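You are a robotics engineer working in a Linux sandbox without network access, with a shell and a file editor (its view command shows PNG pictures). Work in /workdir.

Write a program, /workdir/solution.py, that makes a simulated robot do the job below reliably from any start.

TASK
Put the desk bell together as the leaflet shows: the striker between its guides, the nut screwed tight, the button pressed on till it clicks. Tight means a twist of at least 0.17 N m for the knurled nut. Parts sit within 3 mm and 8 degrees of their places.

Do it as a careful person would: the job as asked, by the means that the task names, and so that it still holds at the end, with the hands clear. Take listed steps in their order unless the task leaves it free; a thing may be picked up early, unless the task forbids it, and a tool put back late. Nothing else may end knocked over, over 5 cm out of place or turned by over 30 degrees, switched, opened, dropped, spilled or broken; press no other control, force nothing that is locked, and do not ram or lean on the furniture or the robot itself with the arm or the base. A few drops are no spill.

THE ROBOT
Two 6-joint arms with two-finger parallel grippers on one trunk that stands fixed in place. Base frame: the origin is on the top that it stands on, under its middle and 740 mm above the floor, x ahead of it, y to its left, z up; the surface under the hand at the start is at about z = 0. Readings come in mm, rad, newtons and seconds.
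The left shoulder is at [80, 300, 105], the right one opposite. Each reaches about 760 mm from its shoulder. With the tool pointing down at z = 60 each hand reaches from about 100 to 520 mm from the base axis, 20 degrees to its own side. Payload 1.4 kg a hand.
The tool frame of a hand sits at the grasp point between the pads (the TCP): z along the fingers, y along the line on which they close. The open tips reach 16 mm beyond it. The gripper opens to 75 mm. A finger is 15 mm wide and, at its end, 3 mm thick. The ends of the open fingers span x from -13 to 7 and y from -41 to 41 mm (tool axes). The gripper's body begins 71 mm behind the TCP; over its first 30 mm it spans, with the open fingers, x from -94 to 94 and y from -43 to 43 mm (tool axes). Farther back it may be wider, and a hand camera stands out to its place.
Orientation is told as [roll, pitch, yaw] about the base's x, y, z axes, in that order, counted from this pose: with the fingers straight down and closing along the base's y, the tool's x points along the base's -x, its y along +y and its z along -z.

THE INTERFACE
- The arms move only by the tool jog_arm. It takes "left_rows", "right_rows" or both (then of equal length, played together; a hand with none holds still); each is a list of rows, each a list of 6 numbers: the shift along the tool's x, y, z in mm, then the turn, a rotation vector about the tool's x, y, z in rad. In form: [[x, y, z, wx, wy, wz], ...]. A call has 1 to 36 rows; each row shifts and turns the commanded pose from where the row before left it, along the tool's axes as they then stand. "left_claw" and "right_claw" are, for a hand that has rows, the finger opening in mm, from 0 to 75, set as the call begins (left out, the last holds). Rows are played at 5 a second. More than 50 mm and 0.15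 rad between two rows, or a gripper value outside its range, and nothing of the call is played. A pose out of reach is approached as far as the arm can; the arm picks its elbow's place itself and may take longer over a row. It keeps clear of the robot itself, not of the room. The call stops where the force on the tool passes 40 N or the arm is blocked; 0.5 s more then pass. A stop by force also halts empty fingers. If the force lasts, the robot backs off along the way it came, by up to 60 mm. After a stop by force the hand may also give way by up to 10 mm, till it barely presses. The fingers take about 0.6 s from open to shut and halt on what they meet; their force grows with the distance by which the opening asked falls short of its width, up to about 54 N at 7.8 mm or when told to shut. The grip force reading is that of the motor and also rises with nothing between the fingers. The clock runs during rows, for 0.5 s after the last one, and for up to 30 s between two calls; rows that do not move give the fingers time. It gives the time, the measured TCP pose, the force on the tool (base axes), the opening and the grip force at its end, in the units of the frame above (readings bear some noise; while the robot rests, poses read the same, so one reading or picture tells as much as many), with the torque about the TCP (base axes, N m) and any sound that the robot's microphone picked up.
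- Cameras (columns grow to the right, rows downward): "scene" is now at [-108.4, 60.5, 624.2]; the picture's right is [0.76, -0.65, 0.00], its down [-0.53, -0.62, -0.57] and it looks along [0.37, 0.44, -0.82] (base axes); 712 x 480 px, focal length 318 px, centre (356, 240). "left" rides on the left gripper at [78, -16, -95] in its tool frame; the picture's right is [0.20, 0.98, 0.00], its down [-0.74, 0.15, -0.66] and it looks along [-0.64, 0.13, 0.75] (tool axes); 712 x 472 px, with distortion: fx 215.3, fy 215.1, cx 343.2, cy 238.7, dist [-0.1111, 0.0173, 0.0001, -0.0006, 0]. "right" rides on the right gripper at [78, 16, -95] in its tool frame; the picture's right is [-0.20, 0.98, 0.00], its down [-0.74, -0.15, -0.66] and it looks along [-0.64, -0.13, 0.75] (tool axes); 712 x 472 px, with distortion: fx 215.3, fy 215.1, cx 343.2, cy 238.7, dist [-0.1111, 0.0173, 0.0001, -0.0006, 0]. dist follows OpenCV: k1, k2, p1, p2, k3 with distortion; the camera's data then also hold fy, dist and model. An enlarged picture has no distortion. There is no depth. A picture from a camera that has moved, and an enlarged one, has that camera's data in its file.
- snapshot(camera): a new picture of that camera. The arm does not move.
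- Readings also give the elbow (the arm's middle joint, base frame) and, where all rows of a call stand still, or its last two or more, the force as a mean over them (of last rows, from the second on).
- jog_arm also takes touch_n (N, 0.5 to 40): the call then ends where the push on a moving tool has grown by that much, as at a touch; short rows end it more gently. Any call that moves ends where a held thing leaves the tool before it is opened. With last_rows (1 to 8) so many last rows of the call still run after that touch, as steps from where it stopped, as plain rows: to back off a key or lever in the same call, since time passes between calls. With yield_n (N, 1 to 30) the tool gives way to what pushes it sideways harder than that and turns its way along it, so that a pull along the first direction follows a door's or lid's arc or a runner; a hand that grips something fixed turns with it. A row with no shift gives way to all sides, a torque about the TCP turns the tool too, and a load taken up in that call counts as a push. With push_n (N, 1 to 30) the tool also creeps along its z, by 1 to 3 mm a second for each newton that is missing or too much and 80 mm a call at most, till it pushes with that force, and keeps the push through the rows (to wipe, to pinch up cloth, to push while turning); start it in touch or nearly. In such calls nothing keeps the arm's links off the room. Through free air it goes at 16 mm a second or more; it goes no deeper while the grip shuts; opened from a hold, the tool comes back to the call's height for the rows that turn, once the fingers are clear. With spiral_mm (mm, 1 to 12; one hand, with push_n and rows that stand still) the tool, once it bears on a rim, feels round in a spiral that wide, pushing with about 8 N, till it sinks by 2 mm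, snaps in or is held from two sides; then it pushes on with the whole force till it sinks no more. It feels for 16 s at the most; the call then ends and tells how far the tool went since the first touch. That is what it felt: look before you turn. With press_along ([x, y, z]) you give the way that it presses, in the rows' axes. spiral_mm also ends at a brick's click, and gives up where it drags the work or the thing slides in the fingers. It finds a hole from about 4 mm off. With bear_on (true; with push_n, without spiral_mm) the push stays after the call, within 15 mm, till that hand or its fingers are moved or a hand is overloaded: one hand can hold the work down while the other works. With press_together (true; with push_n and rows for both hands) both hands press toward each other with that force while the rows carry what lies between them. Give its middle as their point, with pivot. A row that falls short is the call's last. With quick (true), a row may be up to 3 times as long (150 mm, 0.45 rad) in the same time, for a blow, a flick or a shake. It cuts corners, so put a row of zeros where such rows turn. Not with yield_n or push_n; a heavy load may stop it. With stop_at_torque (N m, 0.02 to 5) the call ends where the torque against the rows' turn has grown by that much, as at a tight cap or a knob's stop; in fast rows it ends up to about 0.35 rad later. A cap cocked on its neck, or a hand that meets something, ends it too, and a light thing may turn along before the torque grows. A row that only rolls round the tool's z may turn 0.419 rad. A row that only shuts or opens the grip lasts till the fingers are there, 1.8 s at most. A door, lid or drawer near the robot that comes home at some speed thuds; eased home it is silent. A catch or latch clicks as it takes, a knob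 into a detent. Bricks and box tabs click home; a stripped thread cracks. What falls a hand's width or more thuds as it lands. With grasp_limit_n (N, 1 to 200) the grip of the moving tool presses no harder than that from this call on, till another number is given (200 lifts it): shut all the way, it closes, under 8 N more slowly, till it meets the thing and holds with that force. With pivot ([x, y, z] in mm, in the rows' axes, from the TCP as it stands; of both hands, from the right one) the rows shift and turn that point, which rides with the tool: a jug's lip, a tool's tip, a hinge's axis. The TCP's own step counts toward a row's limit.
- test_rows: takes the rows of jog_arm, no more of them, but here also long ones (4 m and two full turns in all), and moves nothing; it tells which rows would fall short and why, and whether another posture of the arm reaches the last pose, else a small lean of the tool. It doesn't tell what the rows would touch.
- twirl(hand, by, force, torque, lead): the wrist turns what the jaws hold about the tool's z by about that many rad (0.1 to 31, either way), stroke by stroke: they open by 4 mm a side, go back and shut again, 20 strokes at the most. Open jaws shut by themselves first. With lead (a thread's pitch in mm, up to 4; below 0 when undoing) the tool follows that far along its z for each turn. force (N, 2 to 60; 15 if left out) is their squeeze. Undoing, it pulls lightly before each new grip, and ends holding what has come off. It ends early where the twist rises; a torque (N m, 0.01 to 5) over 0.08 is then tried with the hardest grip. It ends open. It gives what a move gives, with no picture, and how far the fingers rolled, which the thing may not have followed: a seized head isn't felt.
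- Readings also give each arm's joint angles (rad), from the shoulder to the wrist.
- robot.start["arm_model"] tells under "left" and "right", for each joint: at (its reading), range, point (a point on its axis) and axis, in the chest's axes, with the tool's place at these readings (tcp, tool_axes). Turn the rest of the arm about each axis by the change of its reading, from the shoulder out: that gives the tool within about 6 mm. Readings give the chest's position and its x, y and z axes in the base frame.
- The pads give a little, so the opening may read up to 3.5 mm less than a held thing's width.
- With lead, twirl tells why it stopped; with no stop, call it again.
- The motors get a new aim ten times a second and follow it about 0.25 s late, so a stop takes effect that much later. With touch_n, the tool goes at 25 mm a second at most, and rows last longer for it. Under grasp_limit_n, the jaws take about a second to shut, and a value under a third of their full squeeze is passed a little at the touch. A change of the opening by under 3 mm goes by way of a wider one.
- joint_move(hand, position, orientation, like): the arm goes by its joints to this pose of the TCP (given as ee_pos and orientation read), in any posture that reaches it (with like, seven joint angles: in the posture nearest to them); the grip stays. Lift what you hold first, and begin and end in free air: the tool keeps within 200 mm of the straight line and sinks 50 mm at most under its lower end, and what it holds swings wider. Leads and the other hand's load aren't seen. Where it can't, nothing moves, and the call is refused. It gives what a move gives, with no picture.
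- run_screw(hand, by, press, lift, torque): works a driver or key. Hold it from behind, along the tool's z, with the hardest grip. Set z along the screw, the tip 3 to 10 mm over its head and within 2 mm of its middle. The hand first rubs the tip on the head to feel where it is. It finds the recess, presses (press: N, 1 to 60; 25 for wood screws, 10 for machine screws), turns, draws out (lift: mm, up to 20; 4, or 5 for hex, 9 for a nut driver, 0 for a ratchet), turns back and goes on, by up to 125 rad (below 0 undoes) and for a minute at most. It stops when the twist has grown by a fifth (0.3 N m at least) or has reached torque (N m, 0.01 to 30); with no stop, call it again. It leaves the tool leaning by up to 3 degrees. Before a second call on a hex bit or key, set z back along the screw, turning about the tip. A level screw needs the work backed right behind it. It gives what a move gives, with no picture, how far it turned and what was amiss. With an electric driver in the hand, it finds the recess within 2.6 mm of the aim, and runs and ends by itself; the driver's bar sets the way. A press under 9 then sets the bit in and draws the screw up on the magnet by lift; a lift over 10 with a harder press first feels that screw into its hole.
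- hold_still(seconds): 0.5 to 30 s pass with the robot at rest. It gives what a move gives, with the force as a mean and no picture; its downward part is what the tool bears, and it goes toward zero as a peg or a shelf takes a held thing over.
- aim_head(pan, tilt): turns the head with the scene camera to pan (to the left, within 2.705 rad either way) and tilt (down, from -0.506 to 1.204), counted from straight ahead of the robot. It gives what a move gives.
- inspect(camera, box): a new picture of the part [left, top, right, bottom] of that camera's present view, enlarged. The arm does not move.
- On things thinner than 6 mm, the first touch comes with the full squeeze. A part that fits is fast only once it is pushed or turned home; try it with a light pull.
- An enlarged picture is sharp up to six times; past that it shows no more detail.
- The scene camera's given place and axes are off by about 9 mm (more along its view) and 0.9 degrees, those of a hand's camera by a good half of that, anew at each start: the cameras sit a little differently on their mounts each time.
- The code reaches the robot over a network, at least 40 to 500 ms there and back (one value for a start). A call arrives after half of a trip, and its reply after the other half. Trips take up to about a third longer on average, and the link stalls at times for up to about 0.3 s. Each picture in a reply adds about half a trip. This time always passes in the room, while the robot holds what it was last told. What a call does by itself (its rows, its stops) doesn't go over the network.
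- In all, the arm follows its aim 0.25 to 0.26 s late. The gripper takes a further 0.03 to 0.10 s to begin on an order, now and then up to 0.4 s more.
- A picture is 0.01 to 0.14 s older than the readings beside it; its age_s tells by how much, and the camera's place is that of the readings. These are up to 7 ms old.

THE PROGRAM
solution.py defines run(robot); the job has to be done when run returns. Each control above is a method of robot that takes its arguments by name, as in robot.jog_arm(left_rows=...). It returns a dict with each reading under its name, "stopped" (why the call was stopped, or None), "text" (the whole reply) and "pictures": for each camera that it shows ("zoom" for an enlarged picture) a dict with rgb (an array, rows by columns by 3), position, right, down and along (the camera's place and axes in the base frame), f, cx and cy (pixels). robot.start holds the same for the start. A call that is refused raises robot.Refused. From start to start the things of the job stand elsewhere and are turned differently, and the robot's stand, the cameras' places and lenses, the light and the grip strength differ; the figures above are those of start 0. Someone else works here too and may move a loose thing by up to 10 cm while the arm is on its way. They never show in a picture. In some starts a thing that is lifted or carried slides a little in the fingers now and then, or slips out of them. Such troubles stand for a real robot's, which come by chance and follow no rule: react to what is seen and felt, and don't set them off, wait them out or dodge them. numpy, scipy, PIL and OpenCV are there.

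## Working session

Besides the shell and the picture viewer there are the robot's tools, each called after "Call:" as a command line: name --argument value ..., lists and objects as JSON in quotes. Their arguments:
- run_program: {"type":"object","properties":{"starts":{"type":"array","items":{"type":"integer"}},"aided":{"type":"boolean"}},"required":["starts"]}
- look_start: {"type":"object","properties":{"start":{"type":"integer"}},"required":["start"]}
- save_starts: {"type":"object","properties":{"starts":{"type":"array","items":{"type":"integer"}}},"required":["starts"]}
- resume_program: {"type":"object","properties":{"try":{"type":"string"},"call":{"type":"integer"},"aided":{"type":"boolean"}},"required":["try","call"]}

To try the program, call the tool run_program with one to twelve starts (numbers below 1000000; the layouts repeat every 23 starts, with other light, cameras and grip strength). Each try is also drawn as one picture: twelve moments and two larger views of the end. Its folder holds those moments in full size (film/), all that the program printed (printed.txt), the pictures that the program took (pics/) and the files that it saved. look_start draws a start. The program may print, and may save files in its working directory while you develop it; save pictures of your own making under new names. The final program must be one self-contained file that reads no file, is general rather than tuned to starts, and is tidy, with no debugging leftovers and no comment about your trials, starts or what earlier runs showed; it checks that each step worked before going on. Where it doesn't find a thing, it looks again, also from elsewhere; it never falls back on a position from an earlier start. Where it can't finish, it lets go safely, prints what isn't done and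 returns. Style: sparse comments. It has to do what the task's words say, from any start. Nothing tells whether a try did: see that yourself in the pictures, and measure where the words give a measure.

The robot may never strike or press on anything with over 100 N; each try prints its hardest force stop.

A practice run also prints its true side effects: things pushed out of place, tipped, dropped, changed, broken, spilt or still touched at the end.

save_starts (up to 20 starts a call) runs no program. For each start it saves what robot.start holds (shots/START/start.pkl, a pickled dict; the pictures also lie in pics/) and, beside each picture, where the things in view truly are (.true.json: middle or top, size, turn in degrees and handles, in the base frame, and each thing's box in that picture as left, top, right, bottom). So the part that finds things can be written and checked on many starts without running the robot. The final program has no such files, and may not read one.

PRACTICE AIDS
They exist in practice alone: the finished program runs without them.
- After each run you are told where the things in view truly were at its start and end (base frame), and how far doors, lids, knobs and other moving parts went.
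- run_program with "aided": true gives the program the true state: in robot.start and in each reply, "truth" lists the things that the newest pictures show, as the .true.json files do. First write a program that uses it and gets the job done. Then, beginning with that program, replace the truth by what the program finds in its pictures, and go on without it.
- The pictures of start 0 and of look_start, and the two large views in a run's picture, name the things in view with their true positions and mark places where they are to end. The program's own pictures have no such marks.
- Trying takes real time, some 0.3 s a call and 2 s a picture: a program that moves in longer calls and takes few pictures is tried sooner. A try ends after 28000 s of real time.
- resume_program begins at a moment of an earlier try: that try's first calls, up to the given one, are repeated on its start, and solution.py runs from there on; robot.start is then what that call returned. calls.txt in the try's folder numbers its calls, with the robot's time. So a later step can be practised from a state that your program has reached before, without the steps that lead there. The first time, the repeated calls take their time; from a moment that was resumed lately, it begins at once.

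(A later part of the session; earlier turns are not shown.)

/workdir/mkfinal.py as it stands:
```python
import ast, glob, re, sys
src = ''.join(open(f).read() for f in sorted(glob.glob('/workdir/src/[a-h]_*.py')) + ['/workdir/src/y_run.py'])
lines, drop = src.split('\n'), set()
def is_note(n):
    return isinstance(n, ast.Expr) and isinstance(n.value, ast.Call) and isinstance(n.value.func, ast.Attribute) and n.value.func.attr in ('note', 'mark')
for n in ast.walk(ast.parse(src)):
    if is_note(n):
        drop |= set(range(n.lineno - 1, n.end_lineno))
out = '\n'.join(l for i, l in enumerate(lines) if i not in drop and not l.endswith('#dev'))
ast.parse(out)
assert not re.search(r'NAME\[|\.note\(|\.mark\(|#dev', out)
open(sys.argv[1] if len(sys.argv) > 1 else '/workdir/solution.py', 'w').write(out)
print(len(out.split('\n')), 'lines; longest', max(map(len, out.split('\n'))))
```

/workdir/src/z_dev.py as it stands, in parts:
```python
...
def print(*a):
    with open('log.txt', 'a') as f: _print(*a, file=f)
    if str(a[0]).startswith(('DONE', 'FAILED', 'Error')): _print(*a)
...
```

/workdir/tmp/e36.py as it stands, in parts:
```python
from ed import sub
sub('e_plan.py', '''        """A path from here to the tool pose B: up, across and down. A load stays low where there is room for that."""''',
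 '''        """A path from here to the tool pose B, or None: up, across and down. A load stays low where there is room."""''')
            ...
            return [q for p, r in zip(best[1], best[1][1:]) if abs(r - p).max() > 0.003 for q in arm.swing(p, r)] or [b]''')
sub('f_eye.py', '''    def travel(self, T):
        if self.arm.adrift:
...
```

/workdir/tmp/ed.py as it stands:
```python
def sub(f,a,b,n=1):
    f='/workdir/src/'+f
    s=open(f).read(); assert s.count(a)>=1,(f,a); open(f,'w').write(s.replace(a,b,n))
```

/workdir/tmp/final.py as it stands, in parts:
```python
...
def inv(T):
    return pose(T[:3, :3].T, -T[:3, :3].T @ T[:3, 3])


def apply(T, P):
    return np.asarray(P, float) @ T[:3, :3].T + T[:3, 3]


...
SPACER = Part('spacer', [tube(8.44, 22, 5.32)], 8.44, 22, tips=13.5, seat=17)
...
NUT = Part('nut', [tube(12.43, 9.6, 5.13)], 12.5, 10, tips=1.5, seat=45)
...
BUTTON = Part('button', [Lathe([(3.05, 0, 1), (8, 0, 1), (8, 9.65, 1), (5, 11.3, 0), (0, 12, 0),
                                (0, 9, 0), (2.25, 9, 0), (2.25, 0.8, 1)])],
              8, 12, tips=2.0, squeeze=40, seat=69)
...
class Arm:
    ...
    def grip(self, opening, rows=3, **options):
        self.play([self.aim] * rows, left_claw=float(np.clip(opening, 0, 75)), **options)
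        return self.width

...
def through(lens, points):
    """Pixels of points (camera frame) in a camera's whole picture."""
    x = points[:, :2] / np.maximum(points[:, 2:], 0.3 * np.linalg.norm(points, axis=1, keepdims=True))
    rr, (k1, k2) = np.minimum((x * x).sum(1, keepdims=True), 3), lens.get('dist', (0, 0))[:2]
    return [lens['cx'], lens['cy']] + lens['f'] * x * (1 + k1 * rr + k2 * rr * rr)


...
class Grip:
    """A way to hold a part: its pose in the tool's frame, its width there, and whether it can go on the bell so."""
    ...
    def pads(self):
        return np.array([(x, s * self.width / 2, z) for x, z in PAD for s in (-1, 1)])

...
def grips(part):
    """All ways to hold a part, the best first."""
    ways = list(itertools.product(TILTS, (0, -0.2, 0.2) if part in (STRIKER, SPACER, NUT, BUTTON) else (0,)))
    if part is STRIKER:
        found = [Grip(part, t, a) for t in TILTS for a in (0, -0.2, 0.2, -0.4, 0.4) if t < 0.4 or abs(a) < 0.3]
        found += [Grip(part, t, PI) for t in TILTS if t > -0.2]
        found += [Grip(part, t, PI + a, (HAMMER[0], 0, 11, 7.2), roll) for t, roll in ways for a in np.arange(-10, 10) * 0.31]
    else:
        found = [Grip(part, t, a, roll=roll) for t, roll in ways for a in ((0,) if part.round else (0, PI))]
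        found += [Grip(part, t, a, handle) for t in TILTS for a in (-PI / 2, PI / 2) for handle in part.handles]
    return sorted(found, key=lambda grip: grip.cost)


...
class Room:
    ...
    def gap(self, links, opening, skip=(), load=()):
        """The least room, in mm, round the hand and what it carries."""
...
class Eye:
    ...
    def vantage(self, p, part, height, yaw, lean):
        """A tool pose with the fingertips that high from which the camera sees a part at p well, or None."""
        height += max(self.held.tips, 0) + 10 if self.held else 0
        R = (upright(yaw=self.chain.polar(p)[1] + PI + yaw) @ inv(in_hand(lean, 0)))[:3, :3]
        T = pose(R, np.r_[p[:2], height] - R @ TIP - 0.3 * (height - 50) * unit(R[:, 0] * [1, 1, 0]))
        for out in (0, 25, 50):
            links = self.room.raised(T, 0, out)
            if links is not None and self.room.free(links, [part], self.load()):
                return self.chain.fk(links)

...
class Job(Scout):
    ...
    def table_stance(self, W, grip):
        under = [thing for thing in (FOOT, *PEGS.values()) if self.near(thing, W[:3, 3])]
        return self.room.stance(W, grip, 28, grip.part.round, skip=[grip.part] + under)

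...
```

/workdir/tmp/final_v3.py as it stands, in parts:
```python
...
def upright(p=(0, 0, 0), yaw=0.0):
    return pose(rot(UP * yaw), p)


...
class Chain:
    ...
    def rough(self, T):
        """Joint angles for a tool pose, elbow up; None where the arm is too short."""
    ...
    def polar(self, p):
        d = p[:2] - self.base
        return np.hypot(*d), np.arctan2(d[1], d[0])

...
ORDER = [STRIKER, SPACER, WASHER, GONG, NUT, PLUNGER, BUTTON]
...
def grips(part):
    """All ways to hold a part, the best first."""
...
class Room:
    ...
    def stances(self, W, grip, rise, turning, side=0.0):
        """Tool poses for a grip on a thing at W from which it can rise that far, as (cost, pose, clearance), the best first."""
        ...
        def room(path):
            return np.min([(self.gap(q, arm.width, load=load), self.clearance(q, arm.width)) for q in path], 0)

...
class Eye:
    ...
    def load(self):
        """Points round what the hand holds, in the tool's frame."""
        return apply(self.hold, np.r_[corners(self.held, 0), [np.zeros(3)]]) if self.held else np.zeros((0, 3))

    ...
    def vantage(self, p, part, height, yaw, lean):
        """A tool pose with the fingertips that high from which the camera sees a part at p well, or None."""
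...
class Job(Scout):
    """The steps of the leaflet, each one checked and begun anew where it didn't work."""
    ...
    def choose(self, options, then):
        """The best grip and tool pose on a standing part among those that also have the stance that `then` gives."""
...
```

```bash
cd /workdir && cat py; cat tmp/zm.py | head -30; ls tmp/*.py | tr '\n' ' '; cat > tmp/near0.py <<'EOF'
import pickle, numpy as np, importlib.util
spec = importlib.util.spec_from_file_location('S', '/workdir/tmp/final_v3.py'); S = importlib.util.module_from_spec(spec); spec.loader.exec_module(S)
start = pickle.load(open('/workdir/shots/16/start.pkl','rb'))
class R:
    class Refused(Exception): pass
    def test_rows(self, **k): return {}
r = R(); r.start = start
job = S.Job(r)
print(job.chain.base, job.chain.lo, job.chain.hi)
job.places[S.FOOT] = S.upright([422,288,0])
job.built.update({p: p.seat for p in S.ORDER[:-1]})
job.arm.width = 32
for x in (80, 90, 98, 106, 114, 122, 130, 140):
    p = np.array([x, 289., 0])
    job.places[S.BUTTON] = S.upright(p)
    v = [g for g in S.GLANCES if job.vantage(p, S.BUTTON, *g) is not None]
    plan = job.choose(S.grips(S.BUTTON), job.onward)
    any_ = [(g.tilt, g.level is not g, round(float(c[0][2]),1)) for g in S.grips(S.BUTTON) for c in [job.room.stances(job.places[S.BUTTON], g, 28, True)] if c]
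    print(x, round(job.chain.polar(p)[0]), v, plan and (plan[0].tilt, plan[0].level is not plan[0], job.chain.rough(plan[1]).round(2)), any_)
EOF
./py tmp/near0.py; ./py tmp/zm.py 078_start1028 494 502
```

```text
#!/bin/sh
cd /workdir; PYTHONPATH=$PYTHONPATH:/workdir:/workdir/tmp exec python "$@"
import sys,glob,cv2,numpy as np
run,a,b=sys.argv[1],int(sys.argv[2]),int(sys.argv[3]); step=int(sys.argv[4]) if len(sys.argv)>4 else 1
fs=[f for f in sorted(glob.glob(f'runs/{run}/pics/*_zoom.png')) if a<=int(f.split('/')[-1][:3])<=b][::step]
ims=[]
for f in fs:
    im=cv2.resize(cv2.imread(f),(356,236)); cv2.putText(im,f.split('/')[-1][:3],(3,18),0,0.6,(0,255,255),2); ims.append(im)
while len(ims)%5: ims.append(0*ims[0])
cv2.imwrite('tmp/zm.png',np.vstack([np.hstack(ims[i:i+5]) for i in range(0,len(ims),5)])); print(len(fs))
tmp/b1.py tmp/b2.py tmp/b3.py tmp/b4.py tmp/b5.py tmp/b6.py tmp/b7.py tmp/c1.py tmp/c2.py tmp/crop.py tmp/d1.py tmp/d2.py tmp/d3.py tmp/e1.py tmp/e10.py tmp/e11.py tmp/e12.py tmp/e13.py tmp/e14.py tmp/e15.py tmp/e16.py tmp/e17.py tmp/e18.py tmp/e19.py tmp/e2.py tmp/e20.py tmp/e21.py tmp/e22.py tmp/e23.py tmp/e24.py tmp/e25.py tmp/e26.py tmp/e27.py tmp/e28.py tmp/e29.py tmp/e3.py tmp/e30.py tmp/e31.py tmp/e32.py tmp/e33.py tmp/e34.py tmp/e35.py tmp/e36.py tmp/e4.py tmp/e5.py tmp/e6.py tmp/e7.py tmp/e8.py tmp/e9.py tmp/ed.py tmp/f1.py tmp/final.py tmp/final_v1.py tmp/final_v2.py tmp/final_v3.py tmp/fitself.py tmp/fr.py tmp/j1.py tmp/j2.py tmp/l1.py tmp/l2.py tmp/l3.py tmp/lay.py tmp/m1.py tmp/n1.py tmp/n2.py tmp/n3.py tmp/n4.py tmp/off.py tmp/others.py tmp/p.py tmp/p1.py tmp/p10.py tmp/p2.py tmp/p3.py tmp/p4.py tmp/p5.py tmp/p6.py tmp/p7.py tmp/p8.py tmp/p9.py tmp/pl.py tmp/r1.py tmp/reach.py tmp/rep.py tmp/rod.py tmp/s1.py tmp/s2.py tmp/sv.py tmp/t.py tmp/unused.py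 tmp/v1.py tmp/w1.py tmp/w10.py tmp/w11.py tmp/w12.py tmp/w13.py tmp/w14.py tmp/w2.py tmp/w3.py tmp/w4.py tmp/w5.py tmp/w6.py tmp/w7.py tmp/w8.py tmp/w9.py tmp/way.py tmp/x1.py tmp/x2.py tmp/x3.py tmp/x4.py tmp/x5.py tmp/x6.py tmp/zm.py [ 60.  300.3] [-2.58309 -1.53589  0.03491 -1.53589  0.03491 -2.05949] [3.01942 2.05949 3.05433 1.53589 3.10669 2.05949]
80 23 [] None []
90 32 [] None []
98 40 [(95, 0, -0.5)] None []
106 47 [(95, 0, -0.2), (95, 1.3, -0.2), (95, -1.3, -0.2), (95, 0, -0.5), (95, 1.3, -0.5), (95, -1.3, -0.5)] (-0.42, True, array([ 0.21, -0.11,  2.56,  1.15,  1.64,  0.33])) [(-0.55, False, -2.2), (-0.42, True, 0.1), (-0.55, True, 0.4), (-0.7, True, -0.5)]
114 55 [(95, 1.3, 0.1), (95, -1.3, 0.1), (95, 0, -0.2), (95, 1.3, -0.2), (95, -1.3, -0.2), (95, 0, -0.5), (95, 1.3, -0.5), (95, -1.3, -0.5)] (-0.55, False, array([-0.35, -0.  ,  2.54,  1.14,  1.45,  0.2 ])) [(-0.42, False, 0.1), (-0.55, False, 2.9), (-0.7, False, 2.2), (-0.3, True, 0.1), (-0.42, True, 5.8), (-0.55, True, 5.8), (-0.7, True, 5.6)]
122 63 [(95, 1.3, 0.1), (95, -1.3, 0.1), (95, 0, -0.2), (95, 1.3, -0.2), (95, -1.3, -0.2), (95, 1.3, 0.4), (95, -1.3, 0.4), (95, 0, -0.5), (95, 1.3, -0.5), (95, -1.3, -0.5)] (-0.55, False, array([-0.38,  0.02,  2.52,  1.13,  1.43,  0.23])) [(-0.3, False, -0.3), (-0.42, False, 5.1), (-0.55, False, 8.9), (-0.7, False, 8.3), (-0.15, True, -2.8), (-0.3, True, 5.7), (-0.42, True, -2.3), (-0.42, True, 10.5), (-0.55, True, 1.1), (-0.55, True, 12.2), (-0.7, True, 1.1), (-0.7, True, 11.9)]
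130 71 [(95, 0, 0.1), (95, 1.3, 0.1), (95, -1.3, 0.1), (95, 0, -0.2), (95, 1.3, -0.2), (95, -1.3, -0.2), (95, 1.3, 0.4), (95, -1.3, 0.4), (95, 0, -0.5), (95, 1.3, -0.5), (95, -1.3, -0.5)] (-0.55, False, array([-0.37,  0.05,  2.49,  1.13,  1.42,  0.25])) [(-0.15, False, -2.1), (-0.3, False, 4.5), (-0.42, False, 9.7), (-0.55, False, 14.9), (-0.7, False, 15.1), (-0.15, True, 3.0), (-0.3, True, -0.8), (-0.3, True, 10.7), (-0.42, True, 3.7), (-0.42, True, 16.4), (-0.55, True, 6.7), (-0.55, True, 16.1), (-0.7, True, 8.0), (-0.7, True, 16.7)]
140 81 [(95, 0, 0.1), (95, 1.3, 0.1), (95, -1.3, 0.1), (95, 0, -0.2), (95, 1.3, -0.2), (95, -1.3, -0.2), (95, 1.3, 0.4), (95, -1.3, 0.4), (95, 0, -0.5), (95, 1.3, -0.5), (95, -1.3, -0.5)] (-0.42, False, array([-0.32, -0.07,  2.51,  1.1 ,  1.44,  0.31])) [(-0.15, False, 3.8), (-0.3, False, 10.9), (-0.42, False, 15.8), (-0.55, False, 18.2), (-0.7, False, 16.6), (-0.15, True, 1.7), (-0.15, True, 9.8), (-0.3, True, 7.5), (-0.3, True, 16.4), (-0.42, True, 11.0), (-0.42, True, 19.6), (-0.55, True, 14.3), (-0.55, True, 17.8), (-0.7, True, 17.6), (-0.7, True, 24.7)]
2
```

```bash
cd /workdir && cat > tmp/e37.py <<'EOF'
from ed import sub
sub('e_plan.py', '''    return sorted(found, key=lambda grip: grip.cost)
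''', '''    if part in (SPACER, NUT, BUTTON):
        # With the very ends of the pads, for a part that stands hard by the arm's base.
        found += [Grip(part, -0.7, 0, (-x, 0, 2 * part.radius, 0.5)) for x in (7, 11)]
    return sorted(found, key=lambda grip: grip.cost)
''')
sub('f_eye.py', "        for out in (0, 25, 50):", "        for out in (0, 25, 50, 80):")
EOF
./py tmp/e37.py && python mkfinal.py tmp/final.py && cat > tmp/near1.py <<'EOF'
import pickle, numpy as np, importlib.util
spec = importlib.util.spec_from_file_location('S', '/workdir/tmp/final.py'); S = importlib.util.module_from_spec(spec); spec.loader.exec_module(S)
start = pickle.load(open('/workdir/shots/16/start.pkl','rb'))
class R:
    class Refused(Exception): pass
    def test_rows(self, **k): return {}
r = R(); r.start = start
job = S.Job(r)
job.places[S.FOOT] = S.upright([422,288,0])
job.built.update({p: p.seat for p in S.ORDER[:-1]})
job.arm.width = 32
for g in S.grips(S.BUTTON):
    if not g.fits: print(g.tilt, g.point, S.apply(S.inv(g.pose), g.pads())[::2].round(1).tolist())
for part in (S.BUTTON, S.SPACER, S.NUT):
  for y in (289, 240):
    for x in (94, 98, 102, 106, 114):
        p = np.array([x, y, 0.])
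        job.places[part] = W = S.upright(p)
        v = [g for g in S.GLANCES if job.vantage(p, part, *g) is not None]
        plan = job.choose(S.grips(part), job.onward)
        any_ = [(float(g.point[0]), round(float(c[0][2]),1), round(float(job.room.gap(job.chain.rough(c[0][1]), g.opening, [part])),1), bool(job.table_stance(W, g))) for g in S.grips(part) if not g.fits for c in [job.room.stances(W, g, 28, True)] if c]
        print(part.name, x, y, len(v), plan and (plan[0].tilt, plan[0].level is not plan[0]), any_)
  job.places.pop(part)
EOF
./py tmp/near1.py
```

```text
1943 lines; longest 128
-0.7 [-7.   0.   3.5] [[7.5, 8.0, 8.0], [-1.7, 8.0, 0.5], [-39.7, 8.0, 8.5], [-12.1, 8.0, 31.8]]
-0.7 [-11.    0.    3.5] [[3.5, 8.0, 8.0], [-5.7, 8.0, 0.5], [-43.7, 8.0, 8.5], [-16.1, 8.0, 31.8]]
button 94 289 10 None []
button 98 289 11 None [(-11.0, -2.8, -8.7, False)]
button 102 289 11 None [(-7.0, -2.3, -7.3, False), (-11.0, -0.5, -4.7, False)]
button 106 289 11 (-0.42, True) [(-7.0, 0.8, -4.1, False), (-11.0, 2.5, -1.6, True)]
button 114 289 11 (-0.55, False) [(-7.0, 6.4, 1.6, True), (-11.0, 8.4, 1.7, True)]
button 94 240 10 None [(-7.0, -1.1, -0.1, False), (-11.0, 1.9, 1.6, True)]
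button 98 240 10 (-0.42, False) [(-7.0, 1.9, 1.6, True), (-11.0, 5.2, 1.6, True)]
button 102 240 10 (-0.42, False) [(-7.0, 5.2, 1.6, True), (-11.0, 8.5, 1.7, True)]
button 106 240 10 (-0.42, False) [(-7.0, 8.5, 1.7, True), (-11.0, 11.8, 1.7, True)]
button 114 240 10 (-0.3, False) [(-7.0, 15.3, 1.7, True), (-11.0, 16.2, 1.7, True)]
spacer 94 289 10 None []
spacer 98 289 11 None [(-11.0, -3.0, -8.9, False)]
spacer 102 289 11 None [(-7.0, -2.3, -7.6, False), (-11.0, -0.5, -4.9, False)]
spacer 106 289 11 (-0.42, True) [(-7.0, 0.6, -4.3, False), (-11.0, 2.3, -1.8, True)]
spacer 114 289 11 (-0.42, True) [(-7.0, 6.1, 1.6, True), (-11.0, 8.4, 1.7, True)]
spacer 94 240 10 None [(-7.0, -1.1, -0.1, False), (-11.0, 1.9, 1.6, True)]
spacer 98 240 10 None [(-7.0, 1.9, 1.6, True), (-11.0, 5.2, 1.6, True)]
spacer 102 240 10 None [(-7.0, 5.2, 1.6, True), (-11.0, 8.5, 1.7, True)]
spacer 106 240 10 (-0.3, False) [(-7.0, 8.5, 1.7, True), (-11.0, 11.8, 1.7, True)]
spacer 114 240 10 (-0.3, False) [(-7.0, 15.3, 1.7, True), (-11.0, 16.2, 1.7, True)]
nut 94 289 10 None []
nut 98 289 11 None []
nut 102 289 11 None [(-11.0, -1.7, -6.7, False)]
nut 106 289 11 (-0.42, True) [(-7.0, -0.2, -5.2, False), (-11.0, 1.4, -2.8, False)]
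nut 114 289 11 (-0.42, True) [(-7.0, 5.1, 1.6, True), (-11.0, 7.0, 1.7, True)]
nut 94 240 10 None [(-7.0, -1.1, -1.6, False), (-11.0, 1.9, 1.6, True)]
nut 98 240 10 (-0.55, False) [(-7.0, 1.9, 1.6, True), (-11.0, 5.2, 1.6, True)]
nut 102 240 10 (-0.55, False) [(-7.0, 5.2, 1.6, True), (-11.0, 8.5, 1.7, True)]
nut 106 240 10 (-0.42, False) [(-7.0, 8.5, 1.7, True), (-11.0, 11.8, 1.7, True)]
nut 114 240 10 (-0.3, False) [(-7.0, 15.3, 1.7, True), (-11.0, 16.1, 1.7, True)]
```

```bash
cd /workdir && ./py tmp/zm.py 078_start1028 470 570 2; ls runs/078_start1028/pics | wc -l
```

```text
22
388
```

```bash
cd /workdir && cp tmp/src_bak10/e_plan.py tmp/src_bak10/f_eye.py src/ && diff -r src tmp/src_bak10 && python mkfinal.py tmp/final.py && cat > tmp/near2.py <<'EOF'
exec(open('/workdir/tmp/near1.py').read().split('for g in S.grips')[0])
for gl in [(130,0,-0.5),(130,0,-0.7),(130,1.3,-0.5),(130,1.3,-0.7),(95,0,-0.7),(95,1.3,-0.7),(110,1.3,-0.8),(110,0,-0.8)]:
    out=[]
    for y in (300, 280, 240):
        for x in (80, 86, 92, 98):
            p = np.array([x, y, 0.])
            job.places[S.BUTTON] = S.upright(p)
            T = job.vantage(p, S.BUTTON, *gl)
            if T is None: out.append('-'); continue
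            C = T @ job.body.mount
            u = S.through(job.arm.lens, S.apply(S.inv(C), [p + [15,0,6]]))[0]
            out.append(f'{u[0]:.0f},{u[1]:.0f}@{C[0,3]:.0f}')
    print(gl, out)
EOF
./py tmp/near2.py
```

```text
1940 lines; longest 128
(130, 0, -0.5) ['-', '359,83@76', '359,83@82', '356,94@97', '371,81@61', '369,82@68', '365,93@82', '363,94@89', '366,114@56', '366,115@60', '365,116@65', '364,117@70']
(130, 0, -0.7) ['-', '360,78@72', '357,89@86', '357,89@92', '370,86@64', '368,87@71', '366,88@78', '365,88@85', '368,109@54', '367,110@58', '366,111@63', '363,121@72']
(130, 1.3, -0.5) ['-', '-', '-', '-', '-', '-', '-', '-', '423,152@82', '422,152@88', '421,153@95', '412,158@109']
(130, 1.3, -0.7) ['-', '-', '-', '-', '-', '-', '-', '-', '-', '-', '-', '446,150@94']
(95, 0, -0.7) ['-', '-', '-', '346,147@130', '-', '-', '355,147@111', '354,147@119', '357,166@66', '357,167@74', '356,168@81', '355,169@88']
(95, 1.3, -0.7) ['-', '-', '-', '-', '-', '-', '-', '389,179@134', '395,196@117', '394,197@125', '386,200@141', '369,207@122']
(110, 1.3, -0.8) ['-', '-', '-', '-', '-', '-', '-', '-', '426,176@102', '425,177@107', '417,182@119', '416,183@125']
(110, 0, -0.8) ['-', '-', '-', '351,120@107', '-', '-', '360,119@91', '359,119@98', '362,139@59', '362,140@64', '361,141@70', '358,150@81']
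```

View /workdir/tmp/zm.png

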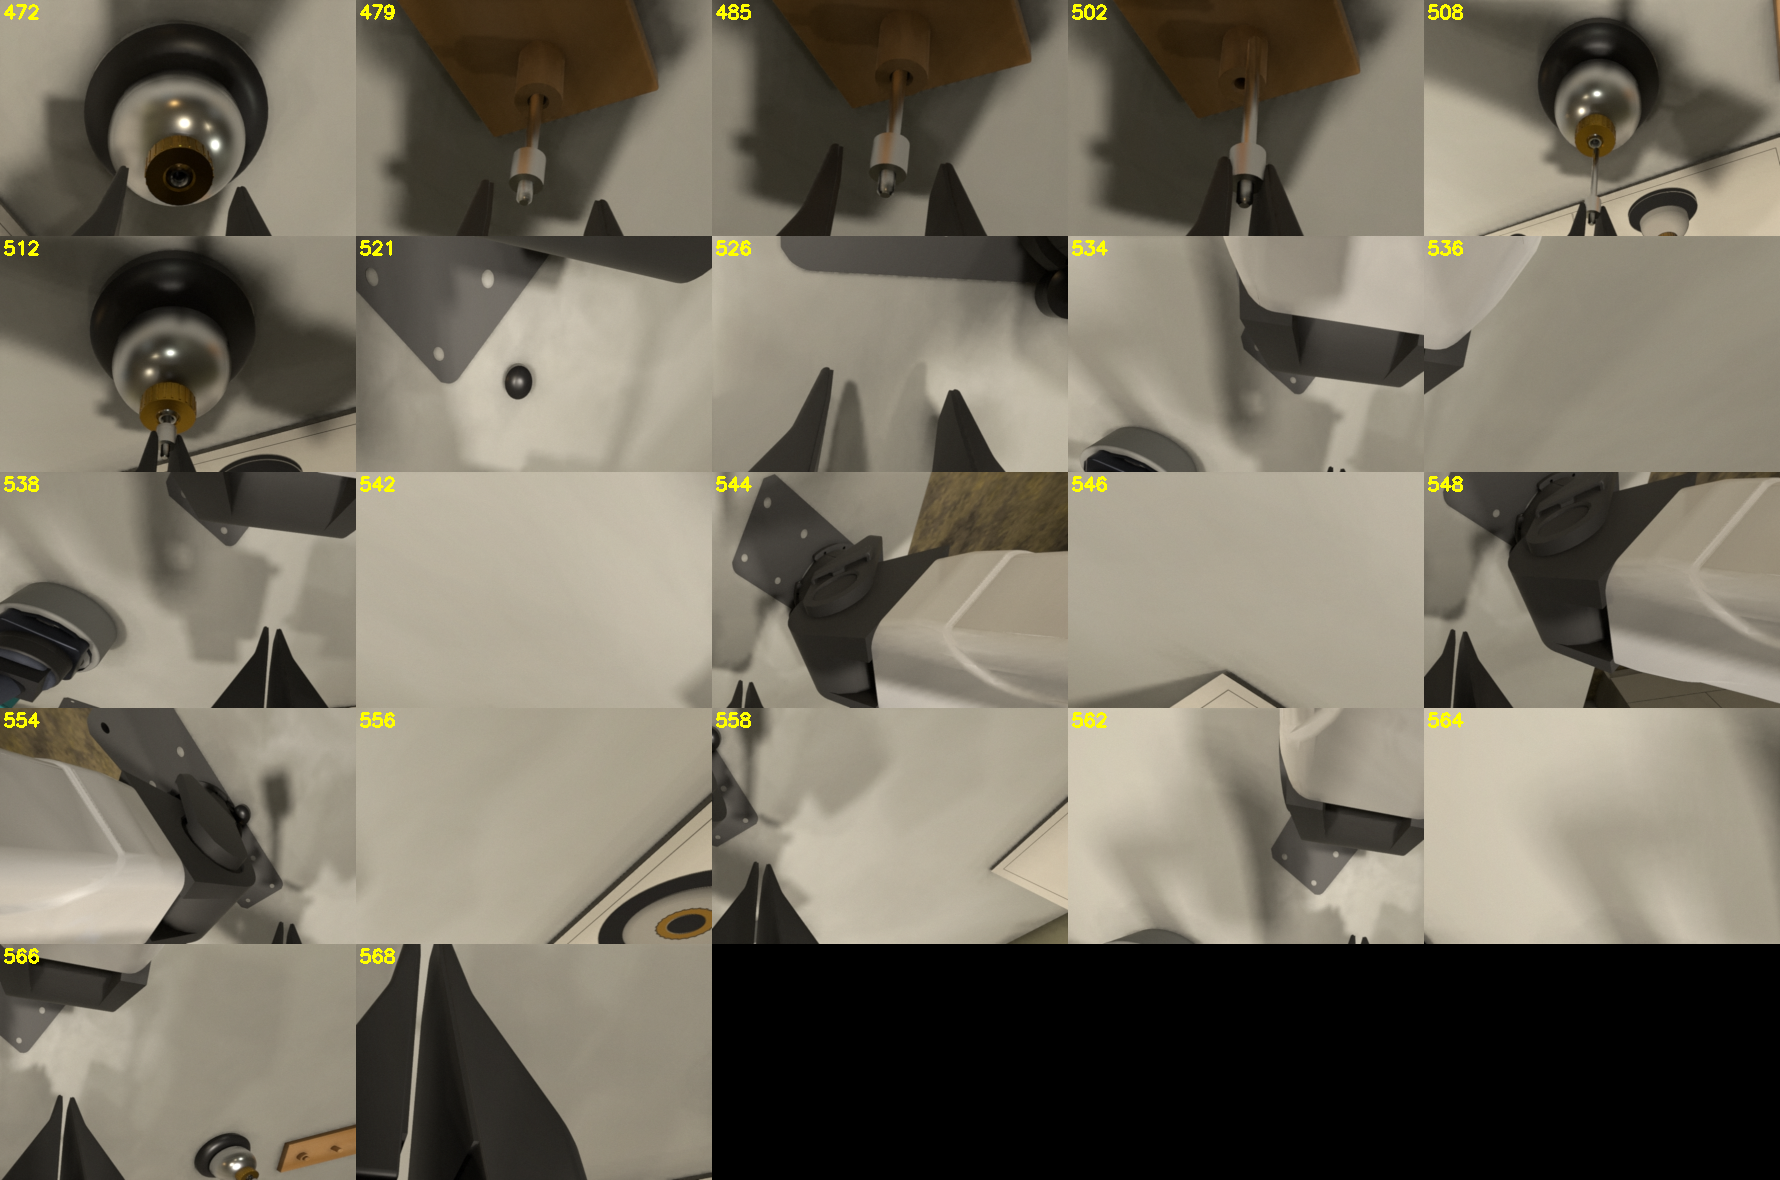

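```bash
cd /workdir && cmp solution.py tmp/final_v3.py && cmp solution.py tmp/final.py && echo same; ./py tmp/zm.py 078_start1024 30 75 1 && cp tmp/zm.png tmp/zm_a.png; grep -n hold_still runs/078_start1023/calls.txt | head; ./py tmp/zm.py 078_start1023 75 190 2
```

```text
same
22
75:75 121.2 s hold_still
169:169 278.8 s hold_still
16
```

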